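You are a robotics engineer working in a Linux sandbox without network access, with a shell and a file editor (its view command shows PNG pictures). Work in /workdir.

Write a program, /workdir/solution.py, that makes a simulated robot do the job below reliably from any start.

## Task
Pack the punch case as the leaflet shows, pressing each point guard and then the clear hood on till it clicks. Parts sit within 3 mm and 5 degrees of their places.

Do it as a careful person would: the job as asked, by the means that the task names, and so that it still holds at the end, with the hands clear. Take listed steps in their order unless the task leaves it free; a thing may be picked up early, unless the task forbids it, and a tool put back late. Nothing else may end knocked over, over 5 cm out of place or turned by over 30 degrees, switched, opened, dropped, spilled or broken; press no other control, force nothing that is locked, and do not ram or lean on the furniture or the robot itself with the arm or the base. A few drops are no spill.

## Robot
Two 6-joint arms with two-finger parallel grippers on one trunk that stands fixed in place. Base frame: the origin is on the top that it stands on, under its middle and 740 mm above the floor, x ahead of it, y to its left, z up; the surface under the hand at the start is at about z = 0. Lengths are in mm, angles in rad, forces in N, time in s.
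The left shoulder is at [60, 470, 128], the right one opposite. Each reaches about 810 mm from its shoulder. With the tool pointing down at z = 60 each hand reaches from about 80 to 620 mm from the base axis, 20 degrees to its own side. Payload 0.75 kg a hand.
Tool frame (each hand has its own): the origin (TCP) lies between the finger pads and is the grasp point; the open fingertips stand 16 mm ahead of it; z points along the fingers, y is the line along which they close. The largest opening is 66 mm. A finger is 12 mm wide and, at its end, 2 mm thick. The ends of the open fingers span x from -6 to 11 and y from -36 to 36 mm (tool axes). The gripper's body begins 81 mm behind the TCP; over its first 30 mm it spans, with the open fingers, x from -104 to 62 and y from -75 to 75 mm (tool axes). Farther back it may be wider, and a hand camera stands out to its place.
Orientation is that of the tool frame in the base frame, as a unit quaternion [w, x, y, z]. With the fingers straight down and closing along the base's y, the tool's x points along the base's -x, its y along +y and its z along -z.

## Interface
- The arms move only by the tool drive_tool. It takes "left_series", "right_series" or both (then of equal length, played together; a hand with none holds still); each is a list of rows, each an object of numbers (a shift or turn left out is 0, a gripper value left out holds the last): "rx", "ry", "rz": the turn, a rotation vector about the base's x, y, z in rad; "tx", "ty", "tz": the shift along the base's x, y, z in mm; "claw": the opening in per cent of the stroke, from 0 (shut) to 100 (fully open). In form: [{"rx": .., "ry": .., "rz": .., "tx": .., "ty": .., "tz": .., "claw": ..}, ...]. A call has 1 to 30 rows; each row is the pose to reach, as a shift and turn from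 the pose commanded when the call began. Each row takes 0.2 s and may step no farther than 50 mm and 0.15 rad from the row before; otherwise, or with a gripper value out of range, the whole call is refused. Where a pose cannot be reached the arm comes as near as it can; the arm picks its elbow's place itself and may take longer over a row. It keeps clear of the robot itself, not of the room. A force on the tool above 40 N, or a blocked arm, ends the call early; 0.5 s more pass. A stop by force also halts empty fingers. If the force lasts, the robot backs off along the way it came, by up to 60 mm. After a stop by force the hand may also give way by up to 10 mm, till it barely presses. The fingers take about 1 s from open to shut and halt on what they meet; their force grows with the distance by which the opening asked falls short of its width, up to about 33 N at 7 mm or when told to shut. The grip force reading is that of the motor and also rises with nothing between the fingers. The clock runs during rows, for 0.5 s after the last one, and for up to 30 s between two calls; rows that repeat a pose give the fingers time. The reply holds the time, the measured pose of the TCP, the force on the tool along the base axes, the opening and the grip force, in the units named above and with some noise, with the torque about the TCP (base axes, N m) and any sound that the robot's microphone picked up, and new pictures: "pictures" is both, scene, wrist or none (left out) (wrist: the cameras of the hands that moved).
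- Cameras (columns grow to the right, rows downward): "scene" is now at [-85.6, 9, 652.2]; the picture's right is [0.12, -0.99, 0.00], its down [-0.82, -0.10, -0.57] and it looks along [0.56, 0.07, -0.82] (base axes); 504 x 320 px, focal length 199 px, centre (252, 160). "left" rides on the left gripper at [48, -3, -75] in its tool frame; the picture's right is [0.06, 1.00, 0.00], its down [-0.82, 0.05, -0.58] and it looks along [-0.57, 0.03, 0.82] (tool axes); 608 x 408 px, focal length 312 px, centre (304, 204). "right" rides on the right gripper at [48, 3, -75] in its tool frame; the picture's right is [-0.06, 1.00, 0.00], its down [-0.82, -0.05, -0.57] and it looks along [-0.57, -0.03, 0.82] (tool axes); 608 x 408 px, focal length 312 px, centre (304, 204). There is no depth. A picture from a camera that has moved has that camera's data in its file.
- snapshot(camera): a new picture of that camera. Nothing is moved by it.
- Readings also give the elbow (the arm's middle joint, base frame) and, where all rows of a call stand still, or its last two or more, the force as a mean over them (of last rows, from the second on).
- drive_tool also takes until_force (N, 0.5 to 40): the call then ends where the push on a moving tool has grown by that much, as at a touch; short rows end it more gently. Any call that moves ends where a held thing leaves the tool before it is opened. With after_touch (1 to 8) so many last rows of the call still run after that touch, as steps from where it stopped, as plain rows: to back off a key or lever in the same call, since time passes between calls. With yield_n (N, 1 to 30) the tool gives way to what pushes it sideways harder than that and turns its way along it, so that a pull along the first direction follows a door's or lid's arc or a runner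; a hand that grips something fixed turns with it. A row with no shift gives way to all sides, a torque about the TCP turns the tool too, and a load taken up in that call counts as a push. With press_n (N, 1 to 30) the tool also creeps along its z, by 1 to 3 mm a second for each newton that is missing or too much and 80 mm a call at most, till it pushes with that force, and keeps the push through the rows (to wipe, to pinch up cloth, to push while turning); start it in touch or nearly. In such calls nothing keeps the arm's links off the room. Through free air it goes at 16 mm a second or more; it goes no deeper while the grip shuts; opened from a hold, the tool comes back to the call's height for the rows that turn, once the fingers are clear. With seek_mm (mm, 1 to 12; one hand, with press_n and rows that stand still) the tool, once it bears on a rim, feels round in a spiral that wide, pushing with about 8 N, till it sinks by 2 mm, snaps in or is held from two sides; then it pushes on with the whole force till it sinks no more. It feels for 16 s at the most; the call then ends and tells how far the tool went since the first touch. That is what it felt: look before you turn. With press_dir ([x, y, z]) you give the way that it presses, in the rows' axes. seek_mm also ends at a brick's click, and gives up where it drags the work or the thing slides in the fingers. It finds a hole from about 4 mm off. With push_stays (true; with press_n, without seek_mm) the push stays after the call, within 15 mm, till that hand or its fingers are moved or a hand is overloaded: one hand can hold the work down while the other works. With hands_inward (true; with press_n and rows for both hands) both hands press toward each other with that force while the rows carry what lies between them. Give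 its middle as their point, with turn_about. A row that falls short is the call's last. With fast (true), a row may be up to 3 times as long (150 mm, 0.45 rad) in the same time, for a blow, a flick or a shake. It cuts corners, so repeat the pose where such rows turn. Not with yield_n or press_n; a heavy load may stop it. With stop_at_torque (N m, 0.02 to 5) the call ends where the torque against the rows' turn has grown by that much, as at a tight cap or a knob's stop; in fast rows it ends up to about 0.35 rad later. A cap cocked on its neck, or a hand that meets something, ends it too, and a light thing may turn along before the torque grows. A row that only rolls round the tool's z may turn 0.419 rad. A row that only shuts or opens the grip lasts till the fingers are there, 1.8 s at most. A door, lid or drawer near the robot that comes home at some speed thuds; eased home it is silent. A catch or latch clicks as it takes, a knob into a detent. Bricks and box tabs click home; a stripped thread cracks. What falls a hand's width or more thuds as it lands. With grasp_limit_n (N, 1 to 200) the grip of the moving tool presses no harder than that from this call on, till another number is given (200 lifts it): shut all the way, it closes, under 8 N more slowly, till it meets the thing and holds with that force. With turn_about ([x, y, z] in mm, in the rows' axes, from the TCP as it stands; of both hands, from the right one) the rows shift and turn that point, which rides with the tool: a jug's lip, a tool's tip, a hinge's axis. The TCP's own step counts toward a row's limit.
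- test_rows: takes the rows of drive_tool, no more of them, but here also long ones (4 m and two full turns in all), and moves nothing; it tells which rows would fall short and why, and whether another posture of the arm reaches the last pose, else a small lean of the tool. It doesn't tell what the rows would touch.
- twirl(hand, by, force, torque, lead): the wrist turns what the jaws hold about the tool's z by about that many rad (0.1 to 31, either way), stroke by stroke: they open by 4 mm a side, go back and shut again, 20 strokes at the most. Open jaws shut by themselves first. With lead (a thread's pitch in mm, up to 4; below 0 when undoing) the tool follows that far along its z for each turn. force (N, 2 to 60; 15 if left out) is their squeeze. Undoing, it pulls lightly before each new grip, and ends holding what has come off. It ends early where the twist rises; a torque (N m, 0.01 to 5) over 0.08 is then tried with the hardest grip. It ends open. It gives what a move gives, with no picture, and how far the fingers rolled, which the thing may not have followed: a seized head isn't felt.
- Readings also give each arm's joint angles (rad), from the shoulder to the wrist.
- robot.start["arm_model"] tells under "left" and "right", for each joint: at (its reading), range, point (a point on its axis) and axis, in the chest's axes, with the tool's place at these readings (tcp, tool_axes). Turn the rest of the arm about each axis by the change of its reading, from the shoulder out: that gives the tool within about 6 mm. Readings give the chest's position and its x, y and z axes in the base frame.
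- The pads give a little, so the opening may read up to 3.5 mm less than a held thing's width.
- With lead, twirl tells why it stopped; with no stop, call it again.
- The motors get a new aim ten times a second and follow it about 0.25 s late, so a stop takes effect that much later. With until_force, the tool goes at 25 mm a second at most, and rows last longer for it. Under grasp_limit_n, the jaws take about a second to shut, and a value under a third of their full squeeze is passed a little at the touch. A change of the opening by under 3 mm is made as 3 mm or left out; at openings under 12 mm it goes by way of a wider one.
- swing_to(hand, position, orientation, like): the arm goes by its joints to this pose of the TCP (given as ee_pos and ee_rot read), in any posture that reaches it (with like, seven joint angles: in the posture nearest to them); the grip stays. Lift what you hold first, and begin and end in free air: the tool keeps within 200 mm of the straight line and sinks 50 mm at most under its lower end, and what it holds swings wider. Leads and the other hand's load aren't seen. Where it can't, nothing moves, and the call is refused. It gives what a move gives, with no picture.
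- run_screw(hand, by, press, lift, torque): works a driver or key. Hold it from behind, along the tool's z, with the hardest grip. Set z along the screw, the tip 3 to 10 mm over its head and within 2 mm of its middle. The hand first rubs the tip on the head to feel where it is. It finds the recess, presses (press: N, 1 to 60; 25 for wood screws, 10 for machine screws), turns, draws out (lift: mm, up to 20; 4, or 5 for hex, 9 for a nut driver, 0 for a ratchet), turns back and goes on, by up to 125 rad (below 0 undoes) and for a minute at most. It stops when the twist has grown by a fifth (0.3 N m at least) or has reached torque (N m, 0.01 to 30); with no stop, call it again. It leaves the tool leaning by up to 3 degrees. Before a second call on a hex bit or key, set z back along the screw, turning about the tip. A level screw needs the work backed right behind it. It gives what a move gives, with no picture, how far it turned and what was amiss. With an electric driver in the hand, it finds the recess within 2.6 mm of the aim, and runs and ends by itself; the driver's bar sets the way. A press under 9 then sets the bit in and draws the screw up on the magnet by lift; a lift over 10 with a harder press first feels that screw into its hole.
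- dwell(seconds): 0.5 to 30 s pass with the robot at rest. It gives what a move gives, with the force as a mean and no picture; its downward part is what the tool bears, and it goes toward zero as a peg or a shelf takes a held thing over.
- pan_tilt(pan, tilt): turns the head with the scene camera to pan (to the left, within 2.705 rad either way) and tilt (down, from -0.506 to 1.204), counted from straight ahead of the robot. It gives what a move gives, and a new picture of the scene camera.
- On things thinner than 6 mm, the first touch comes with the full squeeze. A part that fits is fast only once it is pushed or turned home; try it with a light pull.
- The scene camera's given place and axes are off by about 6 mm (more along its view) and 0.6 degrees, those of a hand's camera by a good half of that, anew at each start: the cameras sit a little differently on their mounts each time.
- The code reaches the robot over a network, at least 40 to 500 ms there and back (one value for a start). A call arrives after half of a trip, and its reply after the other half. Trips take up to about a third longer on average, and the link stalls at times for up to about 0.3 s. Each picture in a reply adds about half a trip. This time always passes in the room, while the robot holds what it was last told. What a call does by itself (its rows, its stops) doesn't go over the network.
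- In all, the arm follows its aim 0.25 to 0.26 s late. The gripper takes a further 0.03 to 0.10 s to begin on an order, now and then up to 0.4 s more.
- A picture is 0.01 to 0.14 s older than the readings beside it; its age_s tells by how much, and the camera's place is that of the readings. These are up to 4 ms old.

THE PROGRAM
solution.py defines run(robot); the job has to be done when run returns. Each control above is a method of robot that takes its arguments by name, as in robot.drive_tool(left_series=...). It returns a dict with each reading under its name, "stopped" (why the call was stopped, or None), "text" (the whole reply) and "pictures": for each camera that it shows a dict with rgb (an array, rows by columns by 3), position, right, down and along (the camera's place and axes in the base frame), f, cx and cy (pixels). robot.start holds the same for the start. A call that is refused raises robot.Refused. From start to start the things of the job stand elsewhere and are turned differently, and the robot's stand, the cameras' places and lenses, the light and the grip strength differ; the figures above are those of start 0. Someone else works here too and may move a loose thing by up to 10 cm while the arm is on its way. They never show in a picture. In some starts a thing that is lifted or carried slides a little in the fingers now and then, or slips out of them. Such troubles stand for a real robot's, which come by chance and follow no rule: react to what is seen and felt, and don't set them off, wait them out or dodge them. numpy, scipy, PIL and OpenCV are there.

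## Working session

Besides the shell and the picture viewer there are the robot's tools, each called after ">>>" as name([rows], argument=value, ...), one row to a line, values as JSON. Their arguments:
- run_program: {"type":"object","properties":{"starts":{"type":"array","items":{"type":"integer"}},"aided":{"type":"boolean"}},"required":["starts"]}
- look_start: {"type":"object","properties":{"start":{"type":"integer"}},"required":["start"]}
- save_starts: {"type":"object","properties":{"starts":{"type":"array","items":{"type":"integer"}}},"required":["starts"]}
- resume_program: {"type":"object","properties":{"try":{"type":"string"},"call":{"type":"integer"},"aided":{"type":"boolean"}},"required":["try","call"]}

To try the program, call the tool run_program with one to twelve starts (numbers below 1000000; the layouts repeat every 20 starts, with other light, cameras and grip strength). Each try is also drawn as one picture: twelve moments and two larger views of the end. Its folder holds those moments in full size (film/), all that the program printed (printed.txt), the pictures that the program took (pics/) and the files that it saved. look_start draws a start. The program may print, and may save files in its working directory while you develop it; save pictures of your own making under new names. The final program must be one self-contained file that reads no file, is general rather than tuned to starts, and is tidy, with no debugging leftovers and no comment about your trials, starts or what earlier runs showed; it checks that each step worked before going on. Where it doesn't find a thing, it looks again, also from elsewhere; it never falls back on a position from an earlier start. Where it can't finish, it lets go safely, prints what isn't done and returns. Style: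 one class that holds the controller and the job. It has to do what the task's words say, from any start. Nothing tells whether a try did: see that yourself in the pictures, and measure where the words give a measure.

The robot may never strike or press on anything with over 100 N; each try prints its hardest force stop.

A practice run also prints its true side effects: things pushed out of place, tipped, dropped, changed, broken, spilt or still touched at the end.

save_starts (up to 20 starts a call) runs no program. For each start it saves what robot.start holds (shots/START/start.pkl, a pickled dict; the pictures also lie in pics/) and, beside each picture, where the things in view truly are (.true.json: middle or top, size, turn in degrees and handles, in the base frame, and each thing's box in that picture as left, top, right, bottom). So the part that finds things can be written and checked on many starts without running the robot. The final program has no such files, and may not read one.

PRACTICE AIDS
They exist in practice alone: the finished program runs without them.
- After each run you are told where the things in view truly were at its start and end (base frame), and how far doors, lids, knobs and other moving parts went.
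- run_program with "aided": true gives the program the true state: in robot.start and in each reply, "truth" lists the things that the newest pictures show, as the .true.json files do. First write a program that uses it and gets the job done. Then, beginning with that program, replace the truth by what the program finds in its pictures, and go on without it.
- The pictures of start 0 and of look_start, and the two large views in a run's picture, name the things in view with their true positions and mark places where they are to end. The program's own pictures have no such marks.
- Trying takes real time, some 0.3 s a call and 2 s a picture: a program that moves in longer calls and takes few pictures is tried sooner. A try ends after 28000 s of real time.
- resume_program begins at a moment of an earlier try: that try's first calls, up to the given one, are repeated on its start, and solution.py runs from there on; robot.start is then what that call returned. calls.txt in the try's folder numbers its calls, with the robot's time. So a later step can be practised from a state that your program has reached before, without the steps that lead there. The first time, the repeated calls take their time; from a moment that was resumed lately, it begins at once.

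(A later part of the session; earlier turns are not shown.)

>>> run_program(starts=[86,63,68,80,81,82,83,84,85,87,88,89])

```text
start 86: the program ran to its end; ended at 2885 s after 584 calls; force stops 0; side effects: none; picture: runs/036_start86/film.png
truly, at the start (base frame, mm): small order punch middle [164.0, 117.0, 48.0], turned -90.0 degrees; small order punch middle [216.0, 165.0, 48.0], turned -90.0 degrees; medium order punch middle [164.0, 213.0, 48.0], turned -90.0 degrees; medium order punch middle [216.0, 117.0, 48.0], turned -90.0 degrees; large order punch middle [328.0, 4.0, 47.0], turned -50.0 degrees; large order punch middle [200.0, 260.0, 35.0], turned 119.0 degrees; silica gel canister middle [321.0, -63.0, 36.0], turned 162.0 degrees; red point guard middle [54.0, -89.0, 7.0], turned -100.0 degrees; red point guard middle [102.0, -146.0, 19.0], turned 162.0 degrees; yellow point guard middle [57.0, -130.0, 8.0], turned -136.0 degrees; yellow point guard middle [263.0, -143.0, 20.0], turned -153.0 degrees; green point guard middle [234.0, -321.0, 24.0], turned 101.0 degrees; green point guard middle [261.0, 11.0, 24.0], turned 12.0 degrees; clear case hood middle [323.0, 178.0, 38.0], turned 93.0 degrees; punch case leaflet middle [475.0, -40.0, 133.0], turned -90.0 degrees; case foot middle [190.0, -40.0, 27.0], turned -90.0 degrees
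truly, at the end (base frame, mm): small order punch middle [190.0, 47.0, 55.0], turned -80.0 degrees; small order punch middle [190.0, 18.0, 55.0], turned -88.0 degrees; medium order punch middle [189.0, -40.0, 55.0], turned -100.0 degrees; medium order punch middle [190.0, -12.0, 55.0], turned -101.0 degrees; large order punch middle [190.0, -69.0, 55.0], turned -39.0 degrees; large order punch middle [190.0, -98.0, 55.0], turned 41.0 degrees; silica gel canister middle [321.0, -63.0, 36.0], turned 162.0 degrees; red point guard middle [72.0, -106.0, 7.0], turned 4.0 degrees; red point guard middle [190.0, 47.0, 83.0], turned -9.0 degrees; yellow point guard middle [67.0, -140.0, 8.0], turned -46.0 degrees; yellow point guard middle [261.0, -143.0, 20.0], turned 170.0 degrees; green point guard middle [234.0, -321.0, 24.0], turned 101.0 degrees; green point guard middle [261.0, 11.0, 24.0], turned 12.0 degrees; clear case hood middle [323.0, 178.0, 38.0], turned 93.0 degrees; cloth middle [126.0, -720.0, 21.0], its own corners [[36.0, -805.0, 10.0], [36.0, -699.0, 7.0], [204.0, -715.0, 1.0], [138.0, -823.0, 6.0]], 23% lying open
setback: the red guard is not where it was
setback: stopped in row 5 (right hand): the held thing left the tool; the commanded pose is now the measured one
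setback: no way to move the yellow guard aside
setback: no way to move the yellow guard aside
setback: no way to move the yellow guard aside
setback: no way to move the yellow guard aside
setback: no way to move the yellow guard aside
not done: red guard, yellow guard, yellow guard, green guard, green guard, canister, hood

start 63: the program ran to its end; ended at 2510 s after 729 calls; force stops 0; side effects: none; picture: runs/036_start63/film.png
truly, at the start (base frame, mm): small order punch middle [264.0, 217.0, 48.0], turned -90.0 degrees; small order punch middle [316.0, 265.0, 48.0], turned -90.0 degrees; medium order punch middle [264.0, 313.0, 48.0], turned -90.0 degrees; medium order punch middle [316.0, 217.0, 48.0], turned -90.0 degrees; large order punch middle [375.0, 214.0, 47.0], turned -51.0 degrees; large order punch middle [358.0, 331.0, 47.0], turned 100.0 degrees; silica gel canister middle [463.0, -76.0, 20.0], turned 108.0 degrees; red point guard middle [235.0, -29.0, 19.0], turned -124.0 degrees; yellow point guard middle [208.0, -239.0, 8.0], turned 0.0 degrees; yellow point guard middle [458.0, 84.0, 8.0], turned -67.0 degrees; green point guard middle [412.0, -247.0, 10.0], turned 1.0 degrees; green point guard middle [431.0, -132.0, 24.0], turned 48.0 degrees; clear case hood middle [395.0, 60.0, 53.0], turned -90.0 degrees; case foot middle [290.0, 60.0, 27.0], turned -90.0 degrees; punch case board middle [310.0, 60.0, 11.0], turned -90.0 degrees; punch case leaflet middle [575.0, 60.0, 133.0], turned -90.0 degrees
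truly, at the end (base frame, mm): small order punch middle [290.0, 148.0, 55.0], turned -124.0 degrees; small order punch middle [290.0, 118.0, 55.0], turned -78.0 degrees; medium order punch middle [290.0, 60.0, 55.0], turned -112.0 degrees; medium order punch middle [290.0, 90.0, 55.0], turned -112.0 degrees; large order punch middle [290.0, 31.0, 55.0], turned -41.0 degrees; silica gel canister middle [290.0, -27.0, 44.0], turned -117.0 degrees; red point guard middle [290.0, 118.0, 83.0], turned 124.0 degrees; red point guard middle [290.0, 148.0, 83.0], turned 48.0 degrees; yellow point guard middle [290.0, 90.0, 83.0], turned -72.0 degrees; yellow point guard middle [290.0, 60.0, 83.0], turned 125.0 degrees; green point guard middle [290.0, 2.0, 83.0], turned -169.0 degrees; green point guard middle [290.0, 31.0, 83.0], turned 51.0 degrees; clear case hood middle [290.0, 60.0, 60.0], turned -90.0 degrees; cloth middle [226.0, -620.0, 21.0], its own corners [[136.0, -705.0, 10.0], [136.0, -599.0, 7.0], [304.0, -615.0, 1.0], [238.0, -723.0, 6.0]], 23% lying open
setback: the green guard is not where it was
the case is packed

start 68: the program ran to its end; ended at 2492 s after 732 calls; force stops 0; side effects: none; picture: runs/036_start68/film.png
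truly, at the start (base frame, mm): small order punch middle [264.0, 167.0, 48.0], turned -90.0 degrees; small order punch middle [316.0, 215.0, 48.0], turned -90.0 degrees; medium order punch middle [264.0, 263.0, 48.0], turned -90.0 degrees; medium order punch middle [316.0, 167.0, 48.0], turned -90.0 degrees; large order punch middle [377.0, 197.0, 47.0], turned 74.0 degrees; large order punch middle [269.0, 341.0, 10.0], turned -178.0 degrees; silica gel canister middle [436.0, 143.0, 36.0], turned -97.0 degrees; yellow point guard middle [221.0, 17.0, 20.0], turned -145.0 degrees; yellow point guard middle [346.0, -49.0, 20.0], turned -109.0 degrees; green point guard middle [383.0, -233.0, 24.0], turned 77.0 degrees; green point guard middle [293.0, -207.0, 24.0], turned 105.0 degrees; clear case hood middle [395.0, 10.0, 53.0], turned -90.0 degrees; case foot middle [290.0, 10.0, 27.0], turned -90.0 degrees; punch case board middle [310.0, 10.0, 11.0], turned -90.0 degrees; punch case leaflet middle [573.0, 7.0, 133.0], turned -90.0 degrees
truly, at the end (base frame, mm): small order punch middle [289.0, 69.0, 55.0], turned -72.0 degrees; small order punch middle [289.0, 98.0, 55.0], turned -78.0 degrees; medium order punch middle [289.0, 10.0, 55.0], turned -98.0 degrees; medium order punch middle [289.0, 40.0, 55.0], turned -99.0 degrees; large order punch middle [290.0, -18.0, 55.0], turned 44.0 degrees; silica gel canister middle [290.0, -76.0, 44.0], turned -113.0 degrees; red point guard middle [289.0, 69.0, 83.0], turned -149.0 degrees; red point guard middle [289.0, 98.0, 83.0], turned 140.0 degrees; yellow point guard middle [289.0, 40.0, 83.0], turned 93.0 degrees; yellow point guard middle [289.0, 10.0, 83.0], turned -126.0 degrees; green point guard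 middle [290.0, -18.0, 83.0], turned 108.0 degrees; green point guard middle [289.0, -47.0, 83.0], turned 127.0 degrees; clear case hood middle [289.0, 11.0, 60.0], turned -90.0 degrees; cloth middle [226.0, -670.0, 21.0], its own corners [[136.0, -755.0, 10.0], [136.0, -649.0, 7.0], [304.0, -665.0, 1.0], [238.0, -773.0, 6.0]], 23% lying open
setback: the red guard is not where it was
the case is packed

start 80: the program ran to its end; ended at 1935 s after 576 calls; force stops 0; side effects: none; picture: runs/036_start80/film.png
truly, at the start (base frame, mm): small order punch middle [264.0, 167.0, 48.0], turned -90.0 degrees; small order punch middle [316.0, 215.0, 48.0], turned -90.0 degrees; medium order punch middle [264.0, 263.0, 48.0], turned -90.0 degrees; medium order punch middle [316.0, 167.0, 48.0], turned -90.0 degrees; large order punch middle [407.0, 166.0, 47.0], turned 115.0 degrees; large order punch middle [393.0, 242.0, 47.0], turned -75.0 degrees; silica gel canister middle [463.0, -103.0, 20.0], turned -157.0 degrees; red point guard middle [192.0, 88.0, 19.0], turned -177.0 degrees; red point guard middle [154.0, -38.0, 7.0], turned 150.0 degrees; yellow point guard middle [162.0, -142.0, 8.0], turned -9.0 degrees; yellow point guard middle [398.0, -166.0, 20.0], turned -96.0 degrees; green point guard middle [324.0, -263.0, 24.0], turned -16.0 degrees; green point guard middle [328.0, -179.0, 24.0], turned 23.0 degrees; clear case hood middle [395.0, 10.0, 53.0], turned -90.0 degrees; case foot middle [290.0, 10.0, 27.0], turned -90.0 degrees; punch case board middle [310.0, 10.0, 11.0], turned -90.0 degrees
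truly, at the end (base frame, mm): small order punch middle [289.0, 97.0, 55.0], turned -119.0 degrees; small order punch middle [289.0, 68.0, 55.0], turned -77.0 degrees; medium order punch middle [290.0, 10.0, 55.0], turned -132.0 degrees; medium order punch middle [290.0, 40.0, 55.0], turned -98.0 degrees; large order punch middle [290.0, -18.0, 55.0], turned 98.0 degrees; silica gel canister middle [290.0, -76.0, 44.0], turned -60.0 degrees; red point guard middle [289.0, 97.0, 83.0], turned -168.0 degrees; red point guard middle [289.0, 68.0, 83.0], turned 35.0 degrees; yellow point guard middle [290.0, 10.0, 83.0], turned -79.0 degrees; yellow point guard middle [290.0, 40.0, 83.0], turned 168.0 degrees; green point guard middle [290.0, -18.0, 83.0], turned -18.0 degrees; green point guard middle [290.0, -48.0, 83.0], turned 41.0 degrees; clear case hood middle [290.0, 10.0, 60.0], turned -90.0 degrees; cloth middle [226.0, -670.0, 21.0], its own corners [[136.0, -755.0, 10.0], [136.0, -649.0, 7.0], [304.0, -665.0, 1.0], [238.0, -773.0, 6.0]], 23% lying open
the case is packed

start 81: the program ran to its end; ended at 2808 s after 764 calls; force stops 0; side effects: none; picture: runs/036_start81/film.png
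truly, at the start (base frame, mm): small order punch middle [164.0, 167.0, 48.0], turned -90.0 degrees; small order punch middle [216.0, 215.0, 48.0], turned -90.0 degrees; medium order punch middle [164.0, 263.0, 48.0], turned -90.0 degrees; medium order punch middle [216.0, 167.0, 48.0], turned -90.0 degrees; large order punch middle [338.0, 183.0, 47.0], turned -39.0 degrees; large order punch middle [231.0, 292.0, 47.0], turned -93.0 degrees; silica gel canister middle [335.0, -147.0, 36.0], turned -65.0 degrees; red point guard middle [129.0, 138.0, 19.0], turned 15.0 degrees; red point guard middle [93.0, -342.0, 7.0], turned -101.0 degrees; yellow point guard middle [99.0, -210.0, 20.0], turned 152.0 degrees; yellow point guard middle [217.0, -164.0, 20.0], turned 17.0 degrees; green point guard middle [249.0, -272.0, 24.0], turned 18.0 degrees; green point guard middle [286.0, -125.0, 24.0], turned 107.0 degrees; clear case hood middle [295.0, 10.0, 53.0], turned -90.0 degrees; punch case leaflet middle [468.0, -7.0, 133.0], turned -90.0 degrees; case foot middle [190.0, 10.0, 27.0], turned -90.0 degrees
truly, at the end (base frame, mm): small order punch middle [190.0, 68.0, 55.0], turned -88.0 degrees; medium order punch middle [190.0, 10.0, 55.0], turned -102.0 degrees; medium order punch middle [190.0, 40.0, 55.0], turned -102.0 degrees; large order punch middle [190.0, -19.0, 55.0], turned -68.0 degrees; silica gel canister middle [190.0, -77.0, 44.0], turned -22.0 degrees; red point guard middle [190.0, 68.0, 83.0], turned 168.0 degrees; red point guard middle [190.0, 98.0, 83.0], turned 178.0 degrees; yellow point guard middle [190.0, 40.0, 83.0], turned -67.0 degrees; yellow point guard middle [190.0, 10.0, 83.0], turned -69.0 degrees; green point guard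 middle [190.0, -19.0, 83.0], turned 48.0 degrees; green point guard middle [190.0, -48.0, 83.0], turned 116.0 degrees; clear case hood middle [190.0, 10.0, 60.0], turned -90.0 degrees; cloth middle [126.0, -670.0, 21.0], its own corners [[36.0, -755.0, 10.0], [36.0, -649.0, 7.0], [204.0, -665.0, 1.0], [138.0, -773.0, 6.0]], 23% lying open
setback: stopped in row 7 (left hand): the held thing left the tool; the commanded pose is now the measured one
the case is packed

start 82: the program ran to its end; ended at 2210 s after 655 calls; force stops 0; side effects: none; picture: runs/036_start82/film.png
truly, at the start (base frame, mm): small order punch middle [264.0, 167.0, 48.0], turned -90.0 degrees; small order punch middle [316.0, 215.0, 48.0], turned -90.0 degrees; medium order punch middle [264.0, 263.0, 48.0], turned -90.0 degrees; medium order punch middle [316.0, 167.0, 48.0], turned -90.0 degrees; large order punch middle [406.0, 221.0, 47.0], turned 109.0 degrees; large order punch middle [375.0, 285.0, 47.0], turned -121.0 degrees; silica gel canister middle [429.0, -177.0, 36.0], turned 142.0 degrees; red point guard middle [252.0, -297.0, 7.0], turned -55.0 degrees; red point guard middle [195.0, -177.0, 19.0], turned -167.0 degrees; yellow point guard middle [207.0, 73.0, 20.0], turned -78.0 degrees; yellow point guard middle [357.0, -201.0, 20.0], turned 136.0 degrees; green point guard middle [362.0, -255.0, 24.0], turned -56.0 degrees; green point guard middle [344.0, -61.0, 24.0], turned -105.0 degrees; clear case hood middle [395.0, 10.0, 53.0], turned -90.0 degrees; case foot middle [290.0, 10.0, 27.0], turned -90.0 degrees; punch case board middle [310.0, 10.0, 11.0], turned -90.0 degrees
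truly, at the end (base frame, mm): small order punch middle [290.0, 69.0, 55.0], turned -70.0 degrees; small order punch middle [289.0, 98.0, 55.0], turned -78.0 degrees; medium order punch middle [290.0, 11.0, 55.0], turned -111.0 degrees; medium order punch middle [290.0, 40.0, 55.0], turned -99.0 degrees; silica gel canister middle [290.0, -77.0, 44.0], turned -173.0 degrees; red point guard middle [290.0, 69.0, 83.0], turned 35.0 degrees; red point guard middle [289.0, 98.0, 83.0], turned -75.0 degrees; yellow point guard middle [290.0, 11.0, 83.0], turned 81.0 degrees; yellow point guard middle [290.0, 40.0, 83.0], turned -78.0 degrees; green point guard middle [290.0, -18.0, 83.0], turned -22.0 degrees; green point guard middle [290.0, -48.0, 83.0], turned 30.0 degrees; clear case hood middle [290.0, 11.0, 60.0], turned -90.0 degrees; cloth middle [226.0, -670.0, 21.0], its own corners [[136.0, -755.0, 10.0], [136.0, -649.0, 7.0], [304.0, -665.0, 1.0], [238.0, -773.0, 6.0]], 23% lying open
the case is packed

start 83: the program ran to its end; ended at 2535 s after 679 calls; force stops 0; side effects: none; picture: runs/036_start83/film.png
truly, at the start (base frame, mm): small order punch middle [264.0, 217.0, 48.0], turned -90.0 degrees; small order punch middle [316.0, 265.0, 48.0], turned -90.0 degrees; medium order punch middle [264.0, 313.0, 48.0], turned -90.0 degrees; medium order punch middle [316.0, 217.0, 48.0], turned -90.0 degrees; large order punch middle [375.0, 214.0, 47.0], turned -51.0 degrees; large order punch middle [358.0, 331.0, 47.0], turned 100.0 degrees; silica gel canister middle [463.0, -76.0, 20.0], turned 108.0 degrees; red point guard middle [235.0, -29.0, 19.0], turned -124.0 degrees; red point guard middle [212.0, 12.0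, 19.0], turned -177.0 degrees; yellow point guard middle [208.0, -239.0, 8.0], turned 0.0 degrees; green point guard middle [412.0, -247.0, 10.0], turned 1.0 degrees; green point guard middle [431.0, -132.0, 24.0], turned 48.0 degrees; clear case hood middle [395.0, 60.0, 53.0], turned -90.0 degrees; case foot middle [290.0, 60.0, 27.0], turned -90.0 degrees; punch case board middle [310.0, 60.0, 11.0], turned -90.0 degrees; punch case leaflet middle [575.0, 60.0, 133.0], turned -90.0 degrees
truly, at the end (base frame, mm): small order punch middle [290.0, 147.0, 55.0], turned -119.0 degrees; small order punch middle [290.0, 118.0, 55.0], turned -79.0 degrees; medium order punch middle [290.0, 61.0, 55.0], turned -121.0 degrees; medium order punch middle [290.0, 89.0, 55.0], turned -111.0 degrees; large order punch middle [290.0, 31.0, 55.0], turned -42.0 degrees; large order punch middle [290.0, 2.0, 55.0], turned 48.0 degrees; silica gel canister middle [290.0, -27.0, 44.0], turned -117.0 degrees; red point guard middle [290.0, 118.0, 83.0], turned 123.0 degrees; red point guard middle [290.0, 147.0, 83.0], turned 50.0 degrees; yellow point guard middle [290.0, 61.0, 83.0], turned -66.0 degrees; yellow point guard middle [290.0, 89.0, 83.0], turned 124.0 degrees; green point guard middle [290.0, 2.0, 83.0], turned -167.0 degrees; green point guard middle [290.0, 31.0, 83.0], turned 104.0 degrees; clear case hood middle [290.0, 60.0, 60.0], turned -90.0 degrees; cloth middle [226.0, -620.0, 21.0], its own corners [[136.0, -705.0, 10.0], [136.0, -599.0, 7.0], [304.0, -615.0, 1.0], [238.0, -723.0, 6.0]], 23% lying open
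the case is packed

start 84: the program ran to its end; ended at 2249 s after 629 calls; force stops 0; side effects: none; picture: runs/036_start84/film.png
truly, at the start (base frame, mm): small order punch middle [164.0, 167.0, 48.0], turned -90.0 degrees; small order punch middle [216.0, 215.0, 48.0], turned -90.0 degrees; medium order punch middle [164.0, 263.0, 48.0], turned -90.0 degrees; medium order punch middle [216.0, 167.0, 48.0], turned -90.0 degrees; large order punch middle [353.0, 141.0, 35.0], turned 158.0 degrees; large order punch middle [250.0, 269.0, 47.0], turned 111.0 degrees; silica gel canister middle [224.0, -188.0, 36.0], turned 58.0 degrees; red point guard middle [52.0, -116.0, 7.0], turned 93.0 degrees; red point guard middle [91.0, -45.0, 19.0], turned -10.0 degrees; yellow point guard middle [98.0, -200.0, 20.0], turned -108.0 degrees; yellow point guard middle [265.0, -155.0, 20.0], turned -12.0 degrees; green point guard middle [329.0, -227.0, 24.0], turned 81.0 degrees; green point guard middle [171.0, -203.0, 24.0], turned 95.0 degrees; clear case hood middle [295.0, 10.0, 53.0], turned -90.0 degrees; case foot middle [190.0, 10.0, 27.0], turned -90.0 degrees; punch case leaflet middle [475.0, 10.0, 133.0], turned -90.0 degrees
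truly, at the end (base frame, mm): small order punch middle [189.0, 98.0, 55.0], turned -71.0 degrees; small order punch middle [190.0, 68.0, 55.0], turned -87.0 degrees; medium order punch middle [190.0, 11.0, 55.0], turned -111.0 degrees; medium order punch middle [190.0, 40.0, 55.0], turned -101.0 degrees; large order punch middle [189.0, -47.0, 55.0], turned -134.0 degrees; large order punch middle [190.0, -19.0, 55.0], turned 82.0 degrees; silica gel canister middle [189.0, -76.0, 44.0], turned 78.0 degrees; red point guard middle [190.0, 68.0, 83.0], turned -107.0 degrees; red point guard middle [189.0, 98.0, 83.0], turned 49.0 degrees; yellow point guard middle [190.0, 40.0, 83.0], turned 70.0 degrees; yellow point guard middle [190.0, 11.0, 83.0], turned -68.0 degrees; green point guard middle [190.0, -19.0, 83.0], turned 110.0 degrees; green point guard middle [189.0, -47.0, 83.0], turned 126.0 degrees; clear case hood middle [190.0, 11.0, 60.0], turned -90.0 degrees; cloth middle [126.0, -670.0, 21.0], its own corners [[36.0, -755.0, 10.0], [36.0, -649.0, 7.0], [204.0, -665.0, 1.0], [138.0, -773.0, 6.0]], 23% lying open
the case is packed

start 85: the program ran to its end; ended at 2280 s after 660 calls; force stops 0; side effects: none; picture: runs/036_start85/film.png
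truly, at the start (base frame, mm): small order punch middle [264.0, 167.0, 48.0], turned -90.0 degrees; small order punch middle [316.0, 215.0, 48.0], turned -90.0 degrees; medium order punch middle [264.0, 263.0, 48.0], turned -90.0 degrees; medium order punch middle [316.0, 167.0, 48.0], turned -90.0 degrees; large order punch middle [264.0, 215.0, 48.0], turned -90.0 degrees; large order punch middle [272.0, 345.0, 10.0], turned 178.0 degrees; silica gel canister middle [463.0, -195.0, 20.0], turned 23.0 degrees; red point guard middle [229.0, -103.0, 19.0], turned 65.0 degrees; yellow point guard middle [154.0, -39.0, 8.0], turned -37.0 degrees; yellow point guard middle [323.0, -184.0, 20.0], turned 164.0 degrees; green point guard middle [337.0, -298.0, 10.0], turned 174.0 degrees; green point guard middle [280.0, -212.0, 24.0], turned -17.0 degrees; clear case hood middle [412.0, 34.0, 38.0], turned 94.0 degrees; case foot middle [290.0, 10.0, 27.0], turned -90.0 degrees; punch case board middle [310.0, 10.0, 11.0], turned -90.0 degrees; punch case leaflet middle [575.0, 10.0, 133.0], turned -90.0 degrees
truly, at the end (base frame, mm): small order punch middle [290.0, 69.0, 55.0], turned -70.0 degrees; small order punch middle [290.0, 98.0, 55.0], turned -60.0 degrees; medium order punch middle [290.0, 11.0, 55.0], turned -122.0 degrees; medium order punch middle [290.0, 40.0, 55.0], turned -99.0 degrees; large order punch middle [290.0, -47.0, 55.0], turned -110.0 degrees; large order punch middle [290.0, -18.0, 55.0], turned 71.0 degrees; silica gel canister middle [290.0, -76.0, 44.0], turned 126.0 degrees; red point guard middle [290.0, 69.0, 83.0], turned 101.0 degrees; red point guard middle [290.0, 98.0, 83.0], turned 162.0 degrees; yellow point guard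 middle [290.0, 11.0, 83.0], turned -87.0 degrees; yellow point guard middle [290.0, 40.0, 83.0], turned -168.0 degrees; green point guard middle [290.0, -47.0, 83.0], turned -40.0 degrees; green point guard middle [290.0, -18.0, 83.0], turned 7.0 degrees; clear case hood middle [290.0, 11.0, 60.0], turned 90.0 degrees; cloth middle [226.0, -670.0, 21.0], its own corners [[136.0, -755.0, 10.0], [136.0, -649.0, 7.0], [304.0, -665.0, 1.0], [238.0, -773.0, 6.0]], 23% lying open
the case is packed

start 87: the program ran to its end; ended at 2275 s after 658 calls; force stops 0; side effects: none; picture: runs/036_start87/film.png
truly, at the start (base frame, mm): small order punch middle [264.0, 167.0, 48.0], turned -90.0 degrees; small order punch middle [316.0, 215.0, 48.0], turned -90.0 degrees; medium order punch middle [264.0, 263.0, 48.0], turned -90.0 degrees; medium order punch middle [316.0, 167.0, 48.0], turned -90.0 degrees; large order punch middle [352.0, 213.0, 47.0], turned 127.0 degrees; large order punch middle [317.0, 346.0, 10.0], turned -179.0 degrees; silica gel canister middle [424.0, -63.0, 36.0], turned -109.0 degrees; red point guard middle [155.0, 54.0, 7.0], turned -165.0 degrees; red point guard middle [186.0, -258.0, 19.0], turned 120.0 degrees; yellow point guard middle [237.0, -183.0, 20.0], turned -150.0 degrees; yellow point guard middle [469.0, -113.0, 8.0], turned 8.0 degrees; green point guard middle [300.0, -250.0, 24.0], turned -90.0 degrees; green point guard middle [355.0, -52.0, 24.0], turned 43.0 degrees; clear case hood middle [423.0, 128.0, 38.0], turned -98.0 degrees; case foot middle [290.0, 10.0, 27.0], turned -90.0 degrees; punch case board middle [310.0, 10.0, 11.0], turned -90.0 degrees
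truly, at the end (base frame, mm): small order punch middle [290.0, 97.0, 55.0], turned -120.0 degrees; small order punch middle [290.0, 68.0, 55.0], turned -127.0 degrees; medium order punch middle [290.0, 10.0, 55.0], turned -111.0 degrees; medium order punch middle [290.0, 39.0, 55.0], turned -105.0 degrees; large order punch middle [290.0, -19.0, 55.0], turned 95.0 degrees; silica gel canister middle [290.0, -77.0, 44.0], turned -90.0 degrees; red point guard middle [290.0, 68.0, 83.0], turned 180.0 degrees; red point guard middle [290.0, 97.0, 83.0], turned -158.0 degrees; yellow point guard middle [290.0, 39.0, 83.0], turned -46.0 degrees; yellow point guard middle [290.0, 10.0, 83.0], turned 156.0 degrees; green point guard middle [290.0, -19.0, 83.0], turned -97.0 degrees; green point guard middle [290.0, -48.0, 83.0], turned 84.0 degrees; clear case hood middle [290.0, 10.0, 60.0], turned -90.0 degrees; cloth middle [226.0, -670.0, 21.0], its own corners [[136.0, -755.0, 10.0], [136.0, -649.0, 7.0], [304.0, -665.0, 1.0], [238.0, -773.0, 6.0]], 23% lying open
the case is packed

start 88: the program ran to its end; ended at 2607 s after 749 calls; force stops 0; side effects: none; picture: runs/036_start88/film.png
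truly, at the start (base frame, mm): small order punch middle [264.0, 167.0, 48.0], turned -90.0 degrees; small order punch middle [316.0, 215.0, 48.0], turned -90.0 degrees; medium order punch middle [264.0, 263.0, 48.0], turned -90.0 degrees; medium order punch middle [316.0, 167.0, 48.0], turned -90.0 degrees; large order punch middle [377.0, 197.0, 47.0], turned 74.0 degrees; large order punch middle [269.0, 341.0, 10.0], turned -178.0 degrees; silica gel canister middle [436.0, 143.0, 36.0], turned -97.0 degrees; red point guard middle [162.0, -143.0, 7.0], turned 44.0 degrees; red point guard middle [188.0, -28.0, 19.0], turned 119.0 degrees; yellow point guard middle [221.0, 17.0, 20.0], turned -145.0 degrees; yellow point guard middle [346.0, -49.0, 20.0], turned -109.0 degrees; green point guard middle [383.0, -233.0, 24.0], turned 77.0 degrees; green point guard middle [293.0, -207.0, 24.0], turned 105.0 degrees; clear case hood middle [395.0, 10.0, 53.0], turned -90.0 degrees; case foot middle [290.0, 10.0, 27.0], turned -90.0 degrees; punch case board middle [310.0, 10.0, 11.0], turned -90.0 degrees
truly, at the end (base frame, mm): small order punch middle [290.0, 97.0, 55.0], turned -72.0 degrees; small order punch middle [290.0, 68.0, 55.0], turned -79.0 degrees; medium order punch middle [290.0, 10.0, 55.0], turned -99.0 degrees; medium order punch middle [289.0, 39.0, 55.0], turned -100.0 degrees; large order punch middle [290.0, -19.0, 55.0], turned 44.0 degrees; silica gel canister middle [290.0, -77.0, 44.0], turned -104.0 degrees; red point guard middle [290.0, 68.0, 83.0], turned 166.0 degrees; red point guard middle [290.0, 97.0, 83.0], turned 156.0 degrees; yellow point guard middle [289.0, 39.0, 83.0], turned -92.0 degrees; yellow point guard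 middle [290.0, 10.0, 83.0], turned -92.0 degrees; green point guard middle [290.0, -19.0, 83.0], turned 146.0 degrees; green point guard middle [289.0, -48.0, 83.0], turned 123.0 degrees; clear case hood middle [290.0, 10.0, 60.0], turned -90.0 degrees; cloth middle [226.0, -670.0, 21.0], its own corners [[136.0, -755.0, 10.0], [136.0, -649.0, 7.0], [304.0, -665.0, 1.0], [238.0, -773.0, 6.0]], 23% lying open
setback: the hand is held off its place
the case is packed

start 89: the program ran to its end; ended at 2576 s after 715 calls; force stops 1, the hardest at 40 N; side effects: none; picture: runs/036_start89/film.png
truly, at the start (base frame, mm): small order punch middle [164.0, 167.0, 48.0], turned -90.0 degrees; small order punch middle [216.0, 215.0, 48.0], turned -90.0 degrees; medium order punch middle [164.0, 263.0, 48.0], turned -90.0 degrees; medium order punch middle [216.0, 167.0, 48.0], turned -90.0 degrees; large order punch middle [164.0, 215.0, 48.0], turned -90.0 degrees; large order punch middle [223.0, 292.0, 47.0], turned 135.0 degrees; silica gel canister middle [192.0, -202.0, 36.0], turned -122.0 degrees; red point guard middle [108.0, -155.0, 19.0], turned 75.0 degrees; red point guard middle [84.0, 38.0, 19.0], turned 85.0 degrees; yellow point guard middle [136.0, -19.0, 20.0], turned 7.0 degrees; yellow point guard middle [370.0, -125.0, 13.0], turned 23.0 degrees; green point guard middle [158.0, -148.0, 24.0], turned -15.0 degrees; green point guard middle [254.0, -125.0, 24.0], turned 70.0 degrees; clear case hood middle [279.0, 88.0, 38.0], turned -92.0 degrees; punch case leaflet middle [475.0, 10.0, 133.0], turned -90.0 degrees; case foot middle [190.0, 10.0, 27.0], turned -90.0 degrees
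truly, at the end (base frame, mm): small order punch middle [190.0, 97.0, 55.0], turned -82.0 degrees; small order punch middle [190.0, 68.0, 55.0], turned 110.0 degrees; medium order punch middle [190.0, 39.0, 55.0], turned 20.0 degrees; silica gel canister middle [190.0, -77.0, 44.0], turned -105.0 degrees; red point guard middle [190.0, 68.0, 83.0], turned 79.0 degrees; red point guard middle [190.0, 97.0, 83.0], turned -17.0 degrees; yellow point guard middle [190.0, 39.0, 83.0], turned -67.0 degrees; yellow point guard middle [190.0, 10.0, 83.0], turned 87.0 degrees; green point guard middle [189.0, -48.0, 83.0], turned -37.0 degrees; green point guard middle [189.0, -19.0, 83.0], turned 81.0 degrees; clear case hood middle [190.0, 10.0, 60.0], turned -90.0 degrees; cloth middle [126.0, -670.0, 21.0], its own corners [[36.0, -755.0, 10.0], [36.0, -649.0, 7.0], [204.0, -665.0, 1.0], [138.0, -773.0, 6.0]], 23% lying open
setback: the red guard is not where it was
the case is packed
```

```bash
cd /workdir; cat tr.sh; cat dev/harness.py; wc -l runs/036_start86/trace.txt; grep -n "setback\|take \|shift\|make_room\|fill" runs/036_start86/trace.txt | cut -c1-220 | head -70
```

```text
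#!/bin/bash
# tr.sh RUN FROM TO : trace lines between two call numbers, squeezed
awk -v a=$2 -v b=$3 '$1 ~ /^[0-9]+$/ && $1>=a && $1<=b' /workdir/runs/$1/trace.txt | grep -v -E "${4:- view }" | sed -e 's/  */ /g; s/\[ /[/g; s/ \]/]/g' | cut -c1-170

# ---- development harness
import sys, pickle, time, traceback, builtins
np.set_printoptions(precision=2, suppress=True, linewidth=170)
class Tap:
    def __init__(s, robot):
        start = robot.start if len(robot.start.get('pictures') or ()) == 3 else robot.drive_tool(left_series=[{'tx': 0}], right_series=[{'tx': 0}], pictures='both')
        s._r = robot; s.start = start; s.Refused = robot.Refused; s.log = [('start', {}, robot.start)]; s.n = 0
    def __getattr__(s, name):
        def call(**k):
            t = time.time(); r = getattr(s._r, name)(**k); s.n += 1
            e = {a: b for a, b in r.items() if a != 'pictures'}; e['_dt'] = time.time() - t
            if name == 'pan_tilt': e['pictures'] = r['pictures']
            s.log.append((name, {}, e))
            if r.get('stopped'): say('STOPPED', r['stopped'])
            for l in r.get('text', '').split('\n'):
                if l and not l.startswith(('left', 'right', 'clock', 'chest', 'head', 'stop', 'picture', 'truth', 'hardest')): say('TEXT', l[:160])
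            return r
        return call
LOG = open('trace.txt', 'w'); TAP = [None]
def say(*a):
    builtins.print(TAP[0].n if TAP[0] else 0, *a, file=LOG, flush=True)
def slim(v):
    d = dict(vars(v)); d.pop('rgb', None); d.pop('clear', None); d.pop('rings', None); d['hand'] = d.pop('arm').hand; return Bag(**d)
class Dev(Packer):
    def __init__(s, robot):
        TAP[0] = Tap(robot); s.shots = []; s.marks = []
        super().__init__(TAP[0])
    def view_from(s, arm):
        v = super().view_from(arm); v.raw = s.reply['pictures'][arm.hand]['rgb']; v.n = s.robot.n
        v.fit = arm.fit.copy(); v.truth = s.reply.get('truth'); d = slim(v); d.raw = cv2.imencode('.png', d.raw)[1]; del v.raw; s.shots.append(d)
        at, ax = true_camera(arm, arm.q)
        say('view', len(s.shots) - 1, arm.hand, SEEN['sight_of'][-1] is not None, SEEN['locate_camera'][-1][2:], 'off %.2f deg' % np.degrees(norm(turn_of(v.axes @ ax.T))), v.at - at)
        return v
    def dump(s):
        arms = [Bag(**{k: x for k, x in vars(a).items() if k not in ('sights',)}) for a in s.arms]
        pickle.dump(Bag(log=s.robot.log, shots=s.shots, arms=arms, world=s.world, marks=s.marks), open('log.pkl', 'wb'))
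def run(robot):
    p = Dev(robot); t = time.time(); c = time.process_time()
    try: experiment(p)
    except Exception: say(traceback.format_exc()); builtins.print(traceback.format_exc()[-150:])
    finally: p.dump(); say('real %.0f cpu %.0f' % (time.time() - t, time.process_time() - c))
def wrap(name, after=None):
    base = getattr(Packer, name)
    def f(s, *a, **k):
        r = base(s, *a, **k)
        if after: after(s, r, *a, **k)
        return r
    setattr(Dev, name, f)
SEEN = {}
def spy(name):
    base = globals()[name]
    def f(*a, **k):
        r = base(*a, **k); SEEN[name] = SEEN.get(name, [])[-3:] + [r]; return r
    globals()[name] = f
for _n in ('sight_of', 'locate_camera', 'hollowness', 'fit_pose', 'closed_side'): spy(_n)
def tilt(ax): return np.degrees(angle(ax[:, 2], UP))
def _hold(s, r, arm, views):
    t, t0 = r[0], s.in_hand(arm); T = true_arm(arm, arm.q).axes
    say('hold n%d' % len(views), r[1], 'd %s turn %s sup %.2f/%d' % (((t.centre - t0.centre) @ T).round(1), np.degrees(turn_of(align(t0.axes[:, 2], t.axes[:, 2])) @ T).round(1), t.support, getattr(t, 'sought', 0)), 'open', arm.opening)
    s.marks.append(('hold', [k for k, v in enumerate(s.shots) if any(v.n == w.n for w in views)], t.kind.name, t.centre.copy(), t.axes.copy(), t0.centre.copy(), t0.axes.copy()))
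wrap('see_hold', _hold)
def _settle(s, r, arm, tcp, axes, point=np.zeros(3), *a, **k):
    now = true_arm(arm, arm.q); say('settle %.2f' % r, tcp + axes @ point - now.tcp - now.axes @ point)
wrap('settle', _settle)
def _lower(s, r, arm, depth, **k):
    if not arm.held: return
    t = s.in_hand(arm); say('lower %.1f foot' % depth, t.centre - t.kind.half * t.axes[:, 2], 'tilt %.1f' % tilt(t.axes), 'F', s.reply[arm.hand + '_ft_force'])
wrap('lower', _lower)
wrap('inspect', lambda s, r, part: say('inspected', part.kind.name, part.centre, part.axes[:, 2], '%.2f' % part.support, *(SEEN['hollowness'][-1] if part.kind in GUARDS else ())))
wrap('grip', lambda s, r, arm, o, **k: o is not None and say('grip', o, '->', arm.opening, s.reply[arm.hand + '_grasp_force']))
def say_move(s, m, part, goal, *w):
    say('MOVE', part.kind.name, m and '%s w%.0f lean %.0f wd %.0f %s' % (m.arm.hand, m.worth, np.degrees(np.arctan2(m.hold.axes[0, 2], -m.hold.axes[2, 2])), m.hold.width, 'direct' if m.to is goal else ('shift', m.corners[-1]) if not m.to else ('via', m.to.centre, m.to.axes[:, 2])))
wrap('plan', say_move)
def _sink(s, r, arm, place, heights):
    t = s.in_hand(arm); say('sunk' if len(heights) > 1 else 'pushed', t.centre - place.centre, 'tilt %.1f' % tilt(t.axes), s.reply[arm.hand + '_ft_force'])
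wrap('sink', _sink)
def _in(s, r, index, views):
    t = max(SEEN['fit_pose'][-3:], key=lambda t: t.support); say('IN', index, index in s.packed, t.centre - SLOTS[index].centre, 'tilt %.1f sup %.2f/%d' % (tilt(t.axes), t.support, t.sought))
wrap('find_in', _in)
def _stock(s, r):
    for t in [s.leaflet, s.hood] + s.loose: say('stock', t and (t.kind.name + ' %s %s %.2f' % (t.centre.round(), t.axes[:, 2].round(1), t.support)))
wrap('take_stock', _stock)
def _drive(s, r, aims, *a, **k):
    s.robot.log[-1][2]['_aims'] = [a.aim.copy() for a in s.arms]
    if sys._getframe(2).f_code.co_name == 'press':
        arm = aims[0][0]; now = true_arm(arm, arm.q); say('  tip', now.tcp + now.axes @ FINGERTIP, s.reply[arm.hand + '_ft_force'], 'lag', (1000 * (arm.aim - arm.q - droop(arm.hand, arm.q) - arm.sag)).round())
wrap('drive', _drive)

def _still(s, r, thing, views, *w):
    if not r or thing.kind is HOOD: say('still', thing.kind.name, r, len(views), '%.2f/%d' % (SEEN['fit_pose'][-1].support, SEEN['fit_pose'][-1].sought))
wrap('still_there', _still)
wrap('inspect_hood', lambda s, r: say('hood', r.centre, r.axes[:, 2], 'yaw %.1f sup %.2f' % (np.degrees(lengthwise(r)), r.support)))
wrap('closed_on_top', lambda s, r, h: say('closed', r, lies(h) and SEEN['closed_side'][-1]))
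wrap('plan_swing', lambda s, r, h: say('SWING', r.pivot, r.legs[-1][-1], {k: round(x / DEG) for k, x in vars(r.pinch).items()}))
wrap('both', lambda s, r, plan, rows, f, *a: say('both', f, rows[-1], *r, 'gap %.1f' % norm(r[0] - r[1]), s.reply['left_ft_force'], s.reply['right_ft_force']))
wrap('touch', lambda s, r, point, d: say('touch', point, d, s.fingertip(r)))
def _fill(s, index):
    say('=== slot', index); Packer.fill(s, index)
Dev.fill = _fill
def print(*a):
    if sys.exc_info()[1]: say('SETBACK', *a, [f.name for f in traceback.extract_tb(sys.exc_info()[2]) if f.name not in ('f', '_fill')][1:])
    else: say('PRINT', *a)
    builtins.print(*a)
wrap('descend', lambda s, r, arm, d: say('descended', s.fingertip(arm), s.reply[arm.hand + '_ft_force']))
wrap('level_hood', lambda s, r, slot: say('levelled'))
_detour = detour
def detour(*a):
    t = time.process_time(); r = _detour(*a); say('DETOUR', r and len(r), '%.1f s' % (time.process_time() - t)); return r
574 runs/036_start86/trace.txt
224:277 SETBACK setback: the red guard is not where it was ['advance', 'fill', 'fetch', 'next_part', 'inspect']
260:305 MOVE red guard right w35 lean 102 wd 27 ('shift', array([ -0.  , -35.  ,  -0.23]))
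267:317 SETBACK setback: stopped in row 5 (right hand): the held thing left the tool; the commanded pose is now the measured one ['advance', 'fill', 'fetch', 'shift', 'slide', 'follow']
334:381 MOVE red guard right w0 lean -102 wd 27 ('shift', array([35.  ,  0.  , 11.77]))
335:381 MOVE red guard right w8 lean -102 wd 27 ('shift', array([35.  ,  0.  , 11.77]))
339:385 SETBACK setback: no way to move the yellow guard aside ['advance', 'fill', 'fetch', 'make_room']
392:436 MOVE red guard right w10 lean 78 wd 27 ('shift', array([ 35.  , -60.62,  11.73]))
393:436 MOVE red guard right w7 lean -102 wd 27 ('shift', array([ 35.  , -60.62,  11.73]))
396:437 SETBACK setback: no way to move the yellow guard aside ['advance', 'fill', 'fetch', 'make_room']
450:482 MOVE red guard right w7 lean -102 wd 27 ('shift', array([35.  ,  0.  , 11.68]))
451:482 MOVE red guard right w-1 lean -102 wd 27 ('shift', array([ 35.  , -60.62,  11.68]))
454:484 SETBACK setback: no way to move the yellow guard aside ['advance', 'fill', 'fetch', 'make_room']
508:532 MOVE red guard right w10 lean -102 wd 27 ('shift', array([-30.31, -17.5 ,  -0.32]))
509:532 MOVE red guard right w8 lean -102 wd 27 ('shift', array([ 35.  , -60.62,  11.68]))
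512:533 SETBACK setback: no way to move the yellow guard aside ['advance', 'fill', 'fetch', 'make_room']
566:580 MOVE red guard right w9 lean -102 wd 27 ('shift', array([35.  , 60.62, 11.78]))
567:580 MOVE red guard right w4 lean 78 wd 27 ('shift', array([ 55.  , -95.26,  11.78]))
570:581 SETBACK setback: no way to move the yellow guard aside ['advance', 'fill', 'fetch', 'make_room']
```

View /workdir/runs/036_start86/film.png

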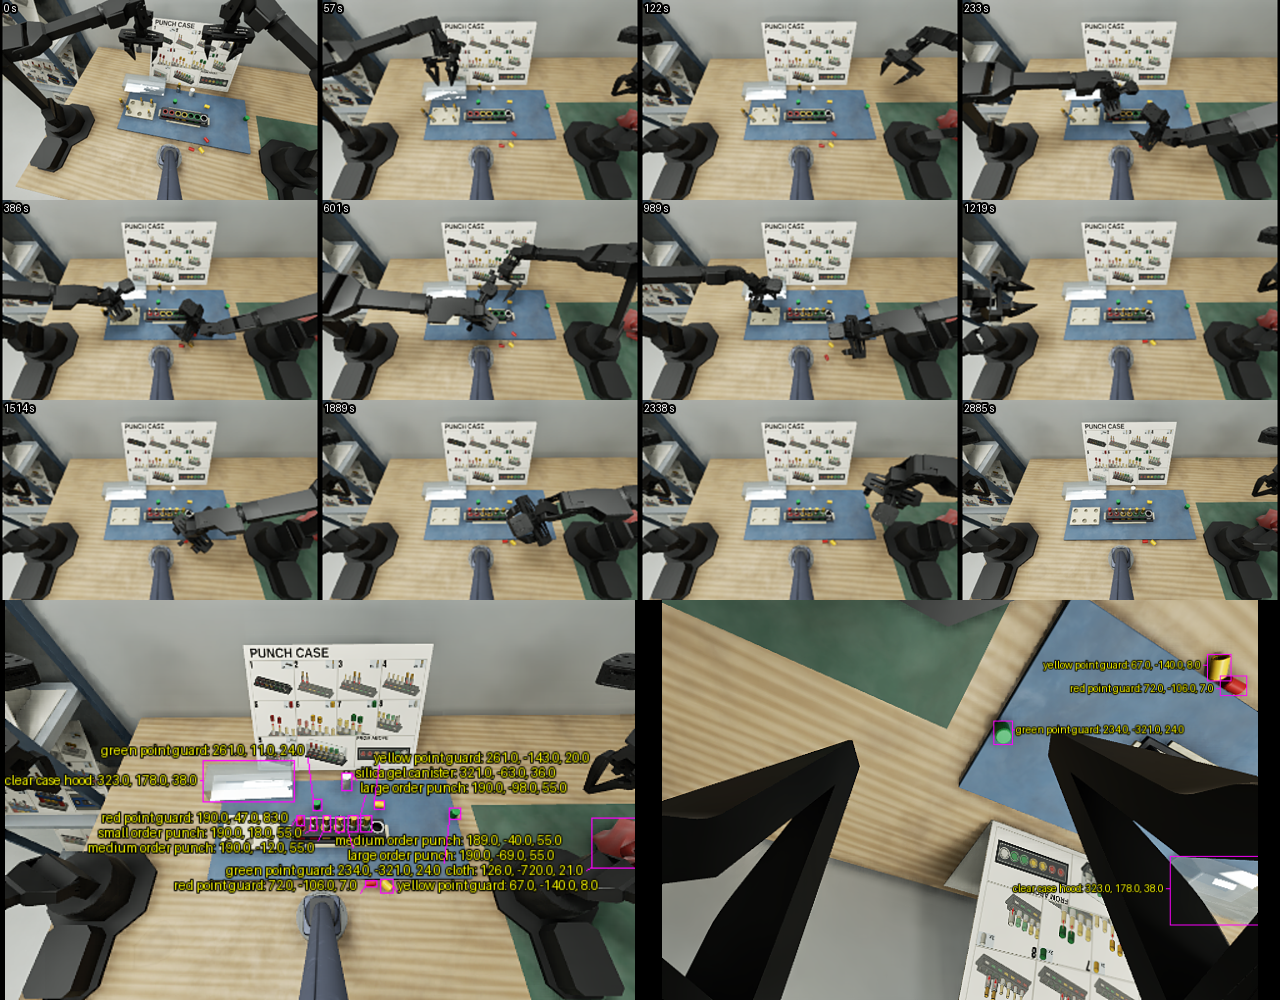

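```bash
cd /workdir; ./tr.sh 036_start86 0 45 | grep stock; ./tr.sh 036_start86 245 390
```

```text
35 stock leaflet [266. 0. 136.] [0.5 -0. 0.9] 0.81
35 stock hood [133. 220. 37.] [1. 0.1 0.] 0.98
35 stock red guard [-88. -106. 20.] [0.7 0.7 0.] 0.92
35 stock green guard [71. 51. 23.] [-0. 0. 1.] 0.90
35 stock yellow guard [73. -103. 21.] [0.2 1. -0.] 0.92
35 stock red guard [-136. -48. 7.] [0.2 1. 0.] 0.87
35 stock green guard [44. -281. 23.] [0. 0. 1.] 0.93
35 stock large punch [138. 44. 47.] [-0. -0. 1.] 0.84
35 stock small punch [-26. 157. 47.] [-0. -0. 1.] 0.81
35 stock yellow guard [-133. -90. 9.] [0.7 0.7 -0.] 0.83
35 stock large punch [10. 300. 35.] [0. -0. 1.] 0.81
35 stock medium punch [26. 157. 47.] [0. 0. 1.] 0.76
35 stock canister [131. -23. 36.] [-0. 0. 1.] 0.85
35 stock small punch [26. 205. 47.] [0. 0. 1.] 0.72
35 stock medium punch [-26. 253. 47.] [0. 0. 1.] 0.69
245 grip 0 -> 12.5 33.3
246 hold n1 False d [0. 0. 0.] turn [0. 0. 0.] sup 0.90/182 open 12.5
248 hold n1 False d [0. 0. 0.] turn [0. 0. 0.] sup 0.90/182 open 12.5
252 hold n2 False d [0.4 -0.1 -0.4] turn [0. -0.1 0.] sup 0.80/35 open 12.5
253 settle 0.67 [0.18 0.15 0.6]
254 lower 10.4 foot [-0.92 85.94 84.59] tilt 0.8 F [-5.3, -8.7, 0.2]
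256 sunk [-0.99 -0.02 1.4] tilt 0.2 [-11.2, -15.7, 0.4]
258 grip 25.0 -> 24.5 0.1
262 IN 6 True [-0.52 -0.25 0.94] tilt 0.1 sup 0.91/64
268 settle 1.18 [0.83 -0.45 0.55]
269 touch [-0.51 86.75 95.] 1 [-1.38 87.8 95.61]
270 tip [-1.64 87.66 94.95] [2.6, -9.6, 8.3] lag [1. 16. 2. -2. 5. 2.]
271 tip [-1.41 88.04 94.68] [2.8, -9.5, 13.2] lag [0. 25. 8. -0. 4. 3.]
272 TEXT heard: snap
272 tip [-2. 88.76 93.51] [1.2, -6.3, 16.1] lag [0. 36. 7. -2. 8. 2.]
273 tip [-1.41 88.15 96.29] [-4.2, 11.0, -6.2] lag [1. -0. -2. -0. -0. 3.]
276 IN 6 True [-0.28 -0.28 -0.27] tilt 0.2 sup 0.90/55
276 === slot 7
277 still red guard False 1 0.00/32
277 SETBACK setback: the red guard is not where it was ['advance', 'fill', 'fetch', 'next_part', 'inspect']
278 grip 76.5 -> 65.5 0.0
279 grip 77.0 -> 66.0 0.1
303 IN 7 False [0. 0. 0.] tilt 0.0 sup 0.00/0
303 IN 8 False [0. 0. 0.] tilt 0.0 sup 0.00/0
303 IN 9 False [0. 0. 0.] tilt 0.0 sup 0.00/0
303 IN 10 False [0. 0. 0.] tilt 0.0 sup 0.00/0
303 IN 11 False [0. 0. 0.] tilt 0.0 sup 0.00/0
303 IN 12 False [-0.5 -0.01 9.16] tilt 0.3 sup 0.28/20
303 stock leaflet [267. -0. 135.] [0.5 0. 0.9] 0.88
303 stock hood [118. 212. 53.] [-0. -0. 1.] 1.01
303 stock green guard [44. -281. 23.] [0. 0. 1.] 0.92
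303 stock red guard [-182. -66. 7.] [0.9 0.3 0.] 0.89
303 stock yellow guard [71. -103. 21.] [0.2 1. -0.] 0.95
303 stock green guard [71. 51. 24.] [-0. 0. 1.] 0.89
303 stock yellow guard [-133. -89. 9.] [0.7 0.7 -0.] 0.82
303 stock canister [131. -23. 36.] [-0. -0. 1.] 0.85
303 === slot 7
305 inspected red guard [-182.58 -65.79 7.23] [-0.95 -0.31 -0.] 0.90 [0. 1.21] [0. 1.97]
305 MOVE red guard right w35 lean 102 wd 27 ('shift', array([-0. , -35. , -0.23]))
310 settle 0.84 [0.7 -1.05 -0.44]
314 settle 1.03 [-0.81 -0.15 -0.41]
315 grip 0 -> 22.2 32.9
316 grip 0 -> 22.2 33.3
317 STOPPED stopped in row 5 (right hand): the held thing left the tool; the commanded pose is now the measured one
317 SETBACK setback: stopped in row 5 (right hand): the held thing left the tool; the commanded pose is now the measured one ['advance', 'fill', 'fetch', 'shift', 'slide'
318 grip 76.5 -> 65.5 0.0
319 grip 11.0 -> 11.0 0.0
350 IN 7 False [0. 0. 0.] tilt 0.0 sup 0.00/0
350 IN 8 False [0. 0. 0.] tilt 0.0 sup 0.00/0
350 IN 9 False [0. 0. 0.] tilt 0.0 sup 0.00/0
350 IN 10 False [0. 0. 0.] tilt 0.0 sup 0.00/0
350 IN 11 False [0. 0. 0.] tilt 0.0 sup 0.00/0
350 IN 12 False [0. 0.14 4.29] tilt 0.1 sup 0.25/25
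350 stock leaflet [267. -0. 134.] [0.5 -0. 0.9] 0.78
350 stock hood [133. 220. 38.] [1. 0. 0.] 1.03
350 stock green guard [44. -280. 24.] [-0. -0. 1.] 0.91
350 stock yellow guard [71. -103. 20.] [0.2 1. -0.] 0.95
350 stock green guard [71. 51. 24.] [-0. -0. 1.] 0.88
350 stock yellow guard [-123. -99. 9.] [0.7 0.7 0.] 0.84
350 stock red guard [-117. -65. 7.] [-0.1 1. -0.] 0.87
350 stock canister [131. -23. 36.] [-0. 0. 1.] 0.80
350 === slot 7
357 inspected red guard [-117.33 -65.27 7.19] [0.06 -1. -0.] 0.88 [-0.14 0.36] [1.23 0.68]
357 MOVE red guard None
357 MOVE red guard None
363 inspected red guard [-117.37 -65.42 7.31] [-0.06 1. 0.] 0.85 [-0.08 -0.13] [1.43 0.44]
363 MOVE red guard None
363 MOVE red guard None
368 inspected red guard [-117.32 -65.13 7.11] [0.06 -1. -0.] 0.82 [0.06 0.42] [1.55 0.52]
368 MOVE red guard None
368 MOVE red guard None
375 inspected red guard [-117.32 -65.3 7.27] [0.06 -1. 0.] 0.84 [-0.11 0.09] [1.19 0.66]
375 MOVE red guard None
375 MOVE red guard None
381 inspected red guard [-117.37 -65.3 7.23] [0.06 -1. -0.] 0.83 [-0.1 -0.06] [1.71 0.29]
381 MOVE red guard None
381 MOVE red guard right w0 lean -102 wd 27 ('shift', array([35. , 0. , 11.77]))
381 MOVE red guard right w8 lean -102 wd 27 ('shift', array([35. , 0. , 11.77]))
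385 inspected yellow guard [-123.27 -99.31 8.74] [0.72 0.7 0.] 0.81 [0.65 0.] [1.83 0.]
385 SETBACK setback: no way to move the yellow guard aside ['advance', 'fill', 'fetch', 'make_room']
386 grip 76.5 -> 65.5 0.1
387 grip 76.8 -> 65.8 0.1
```

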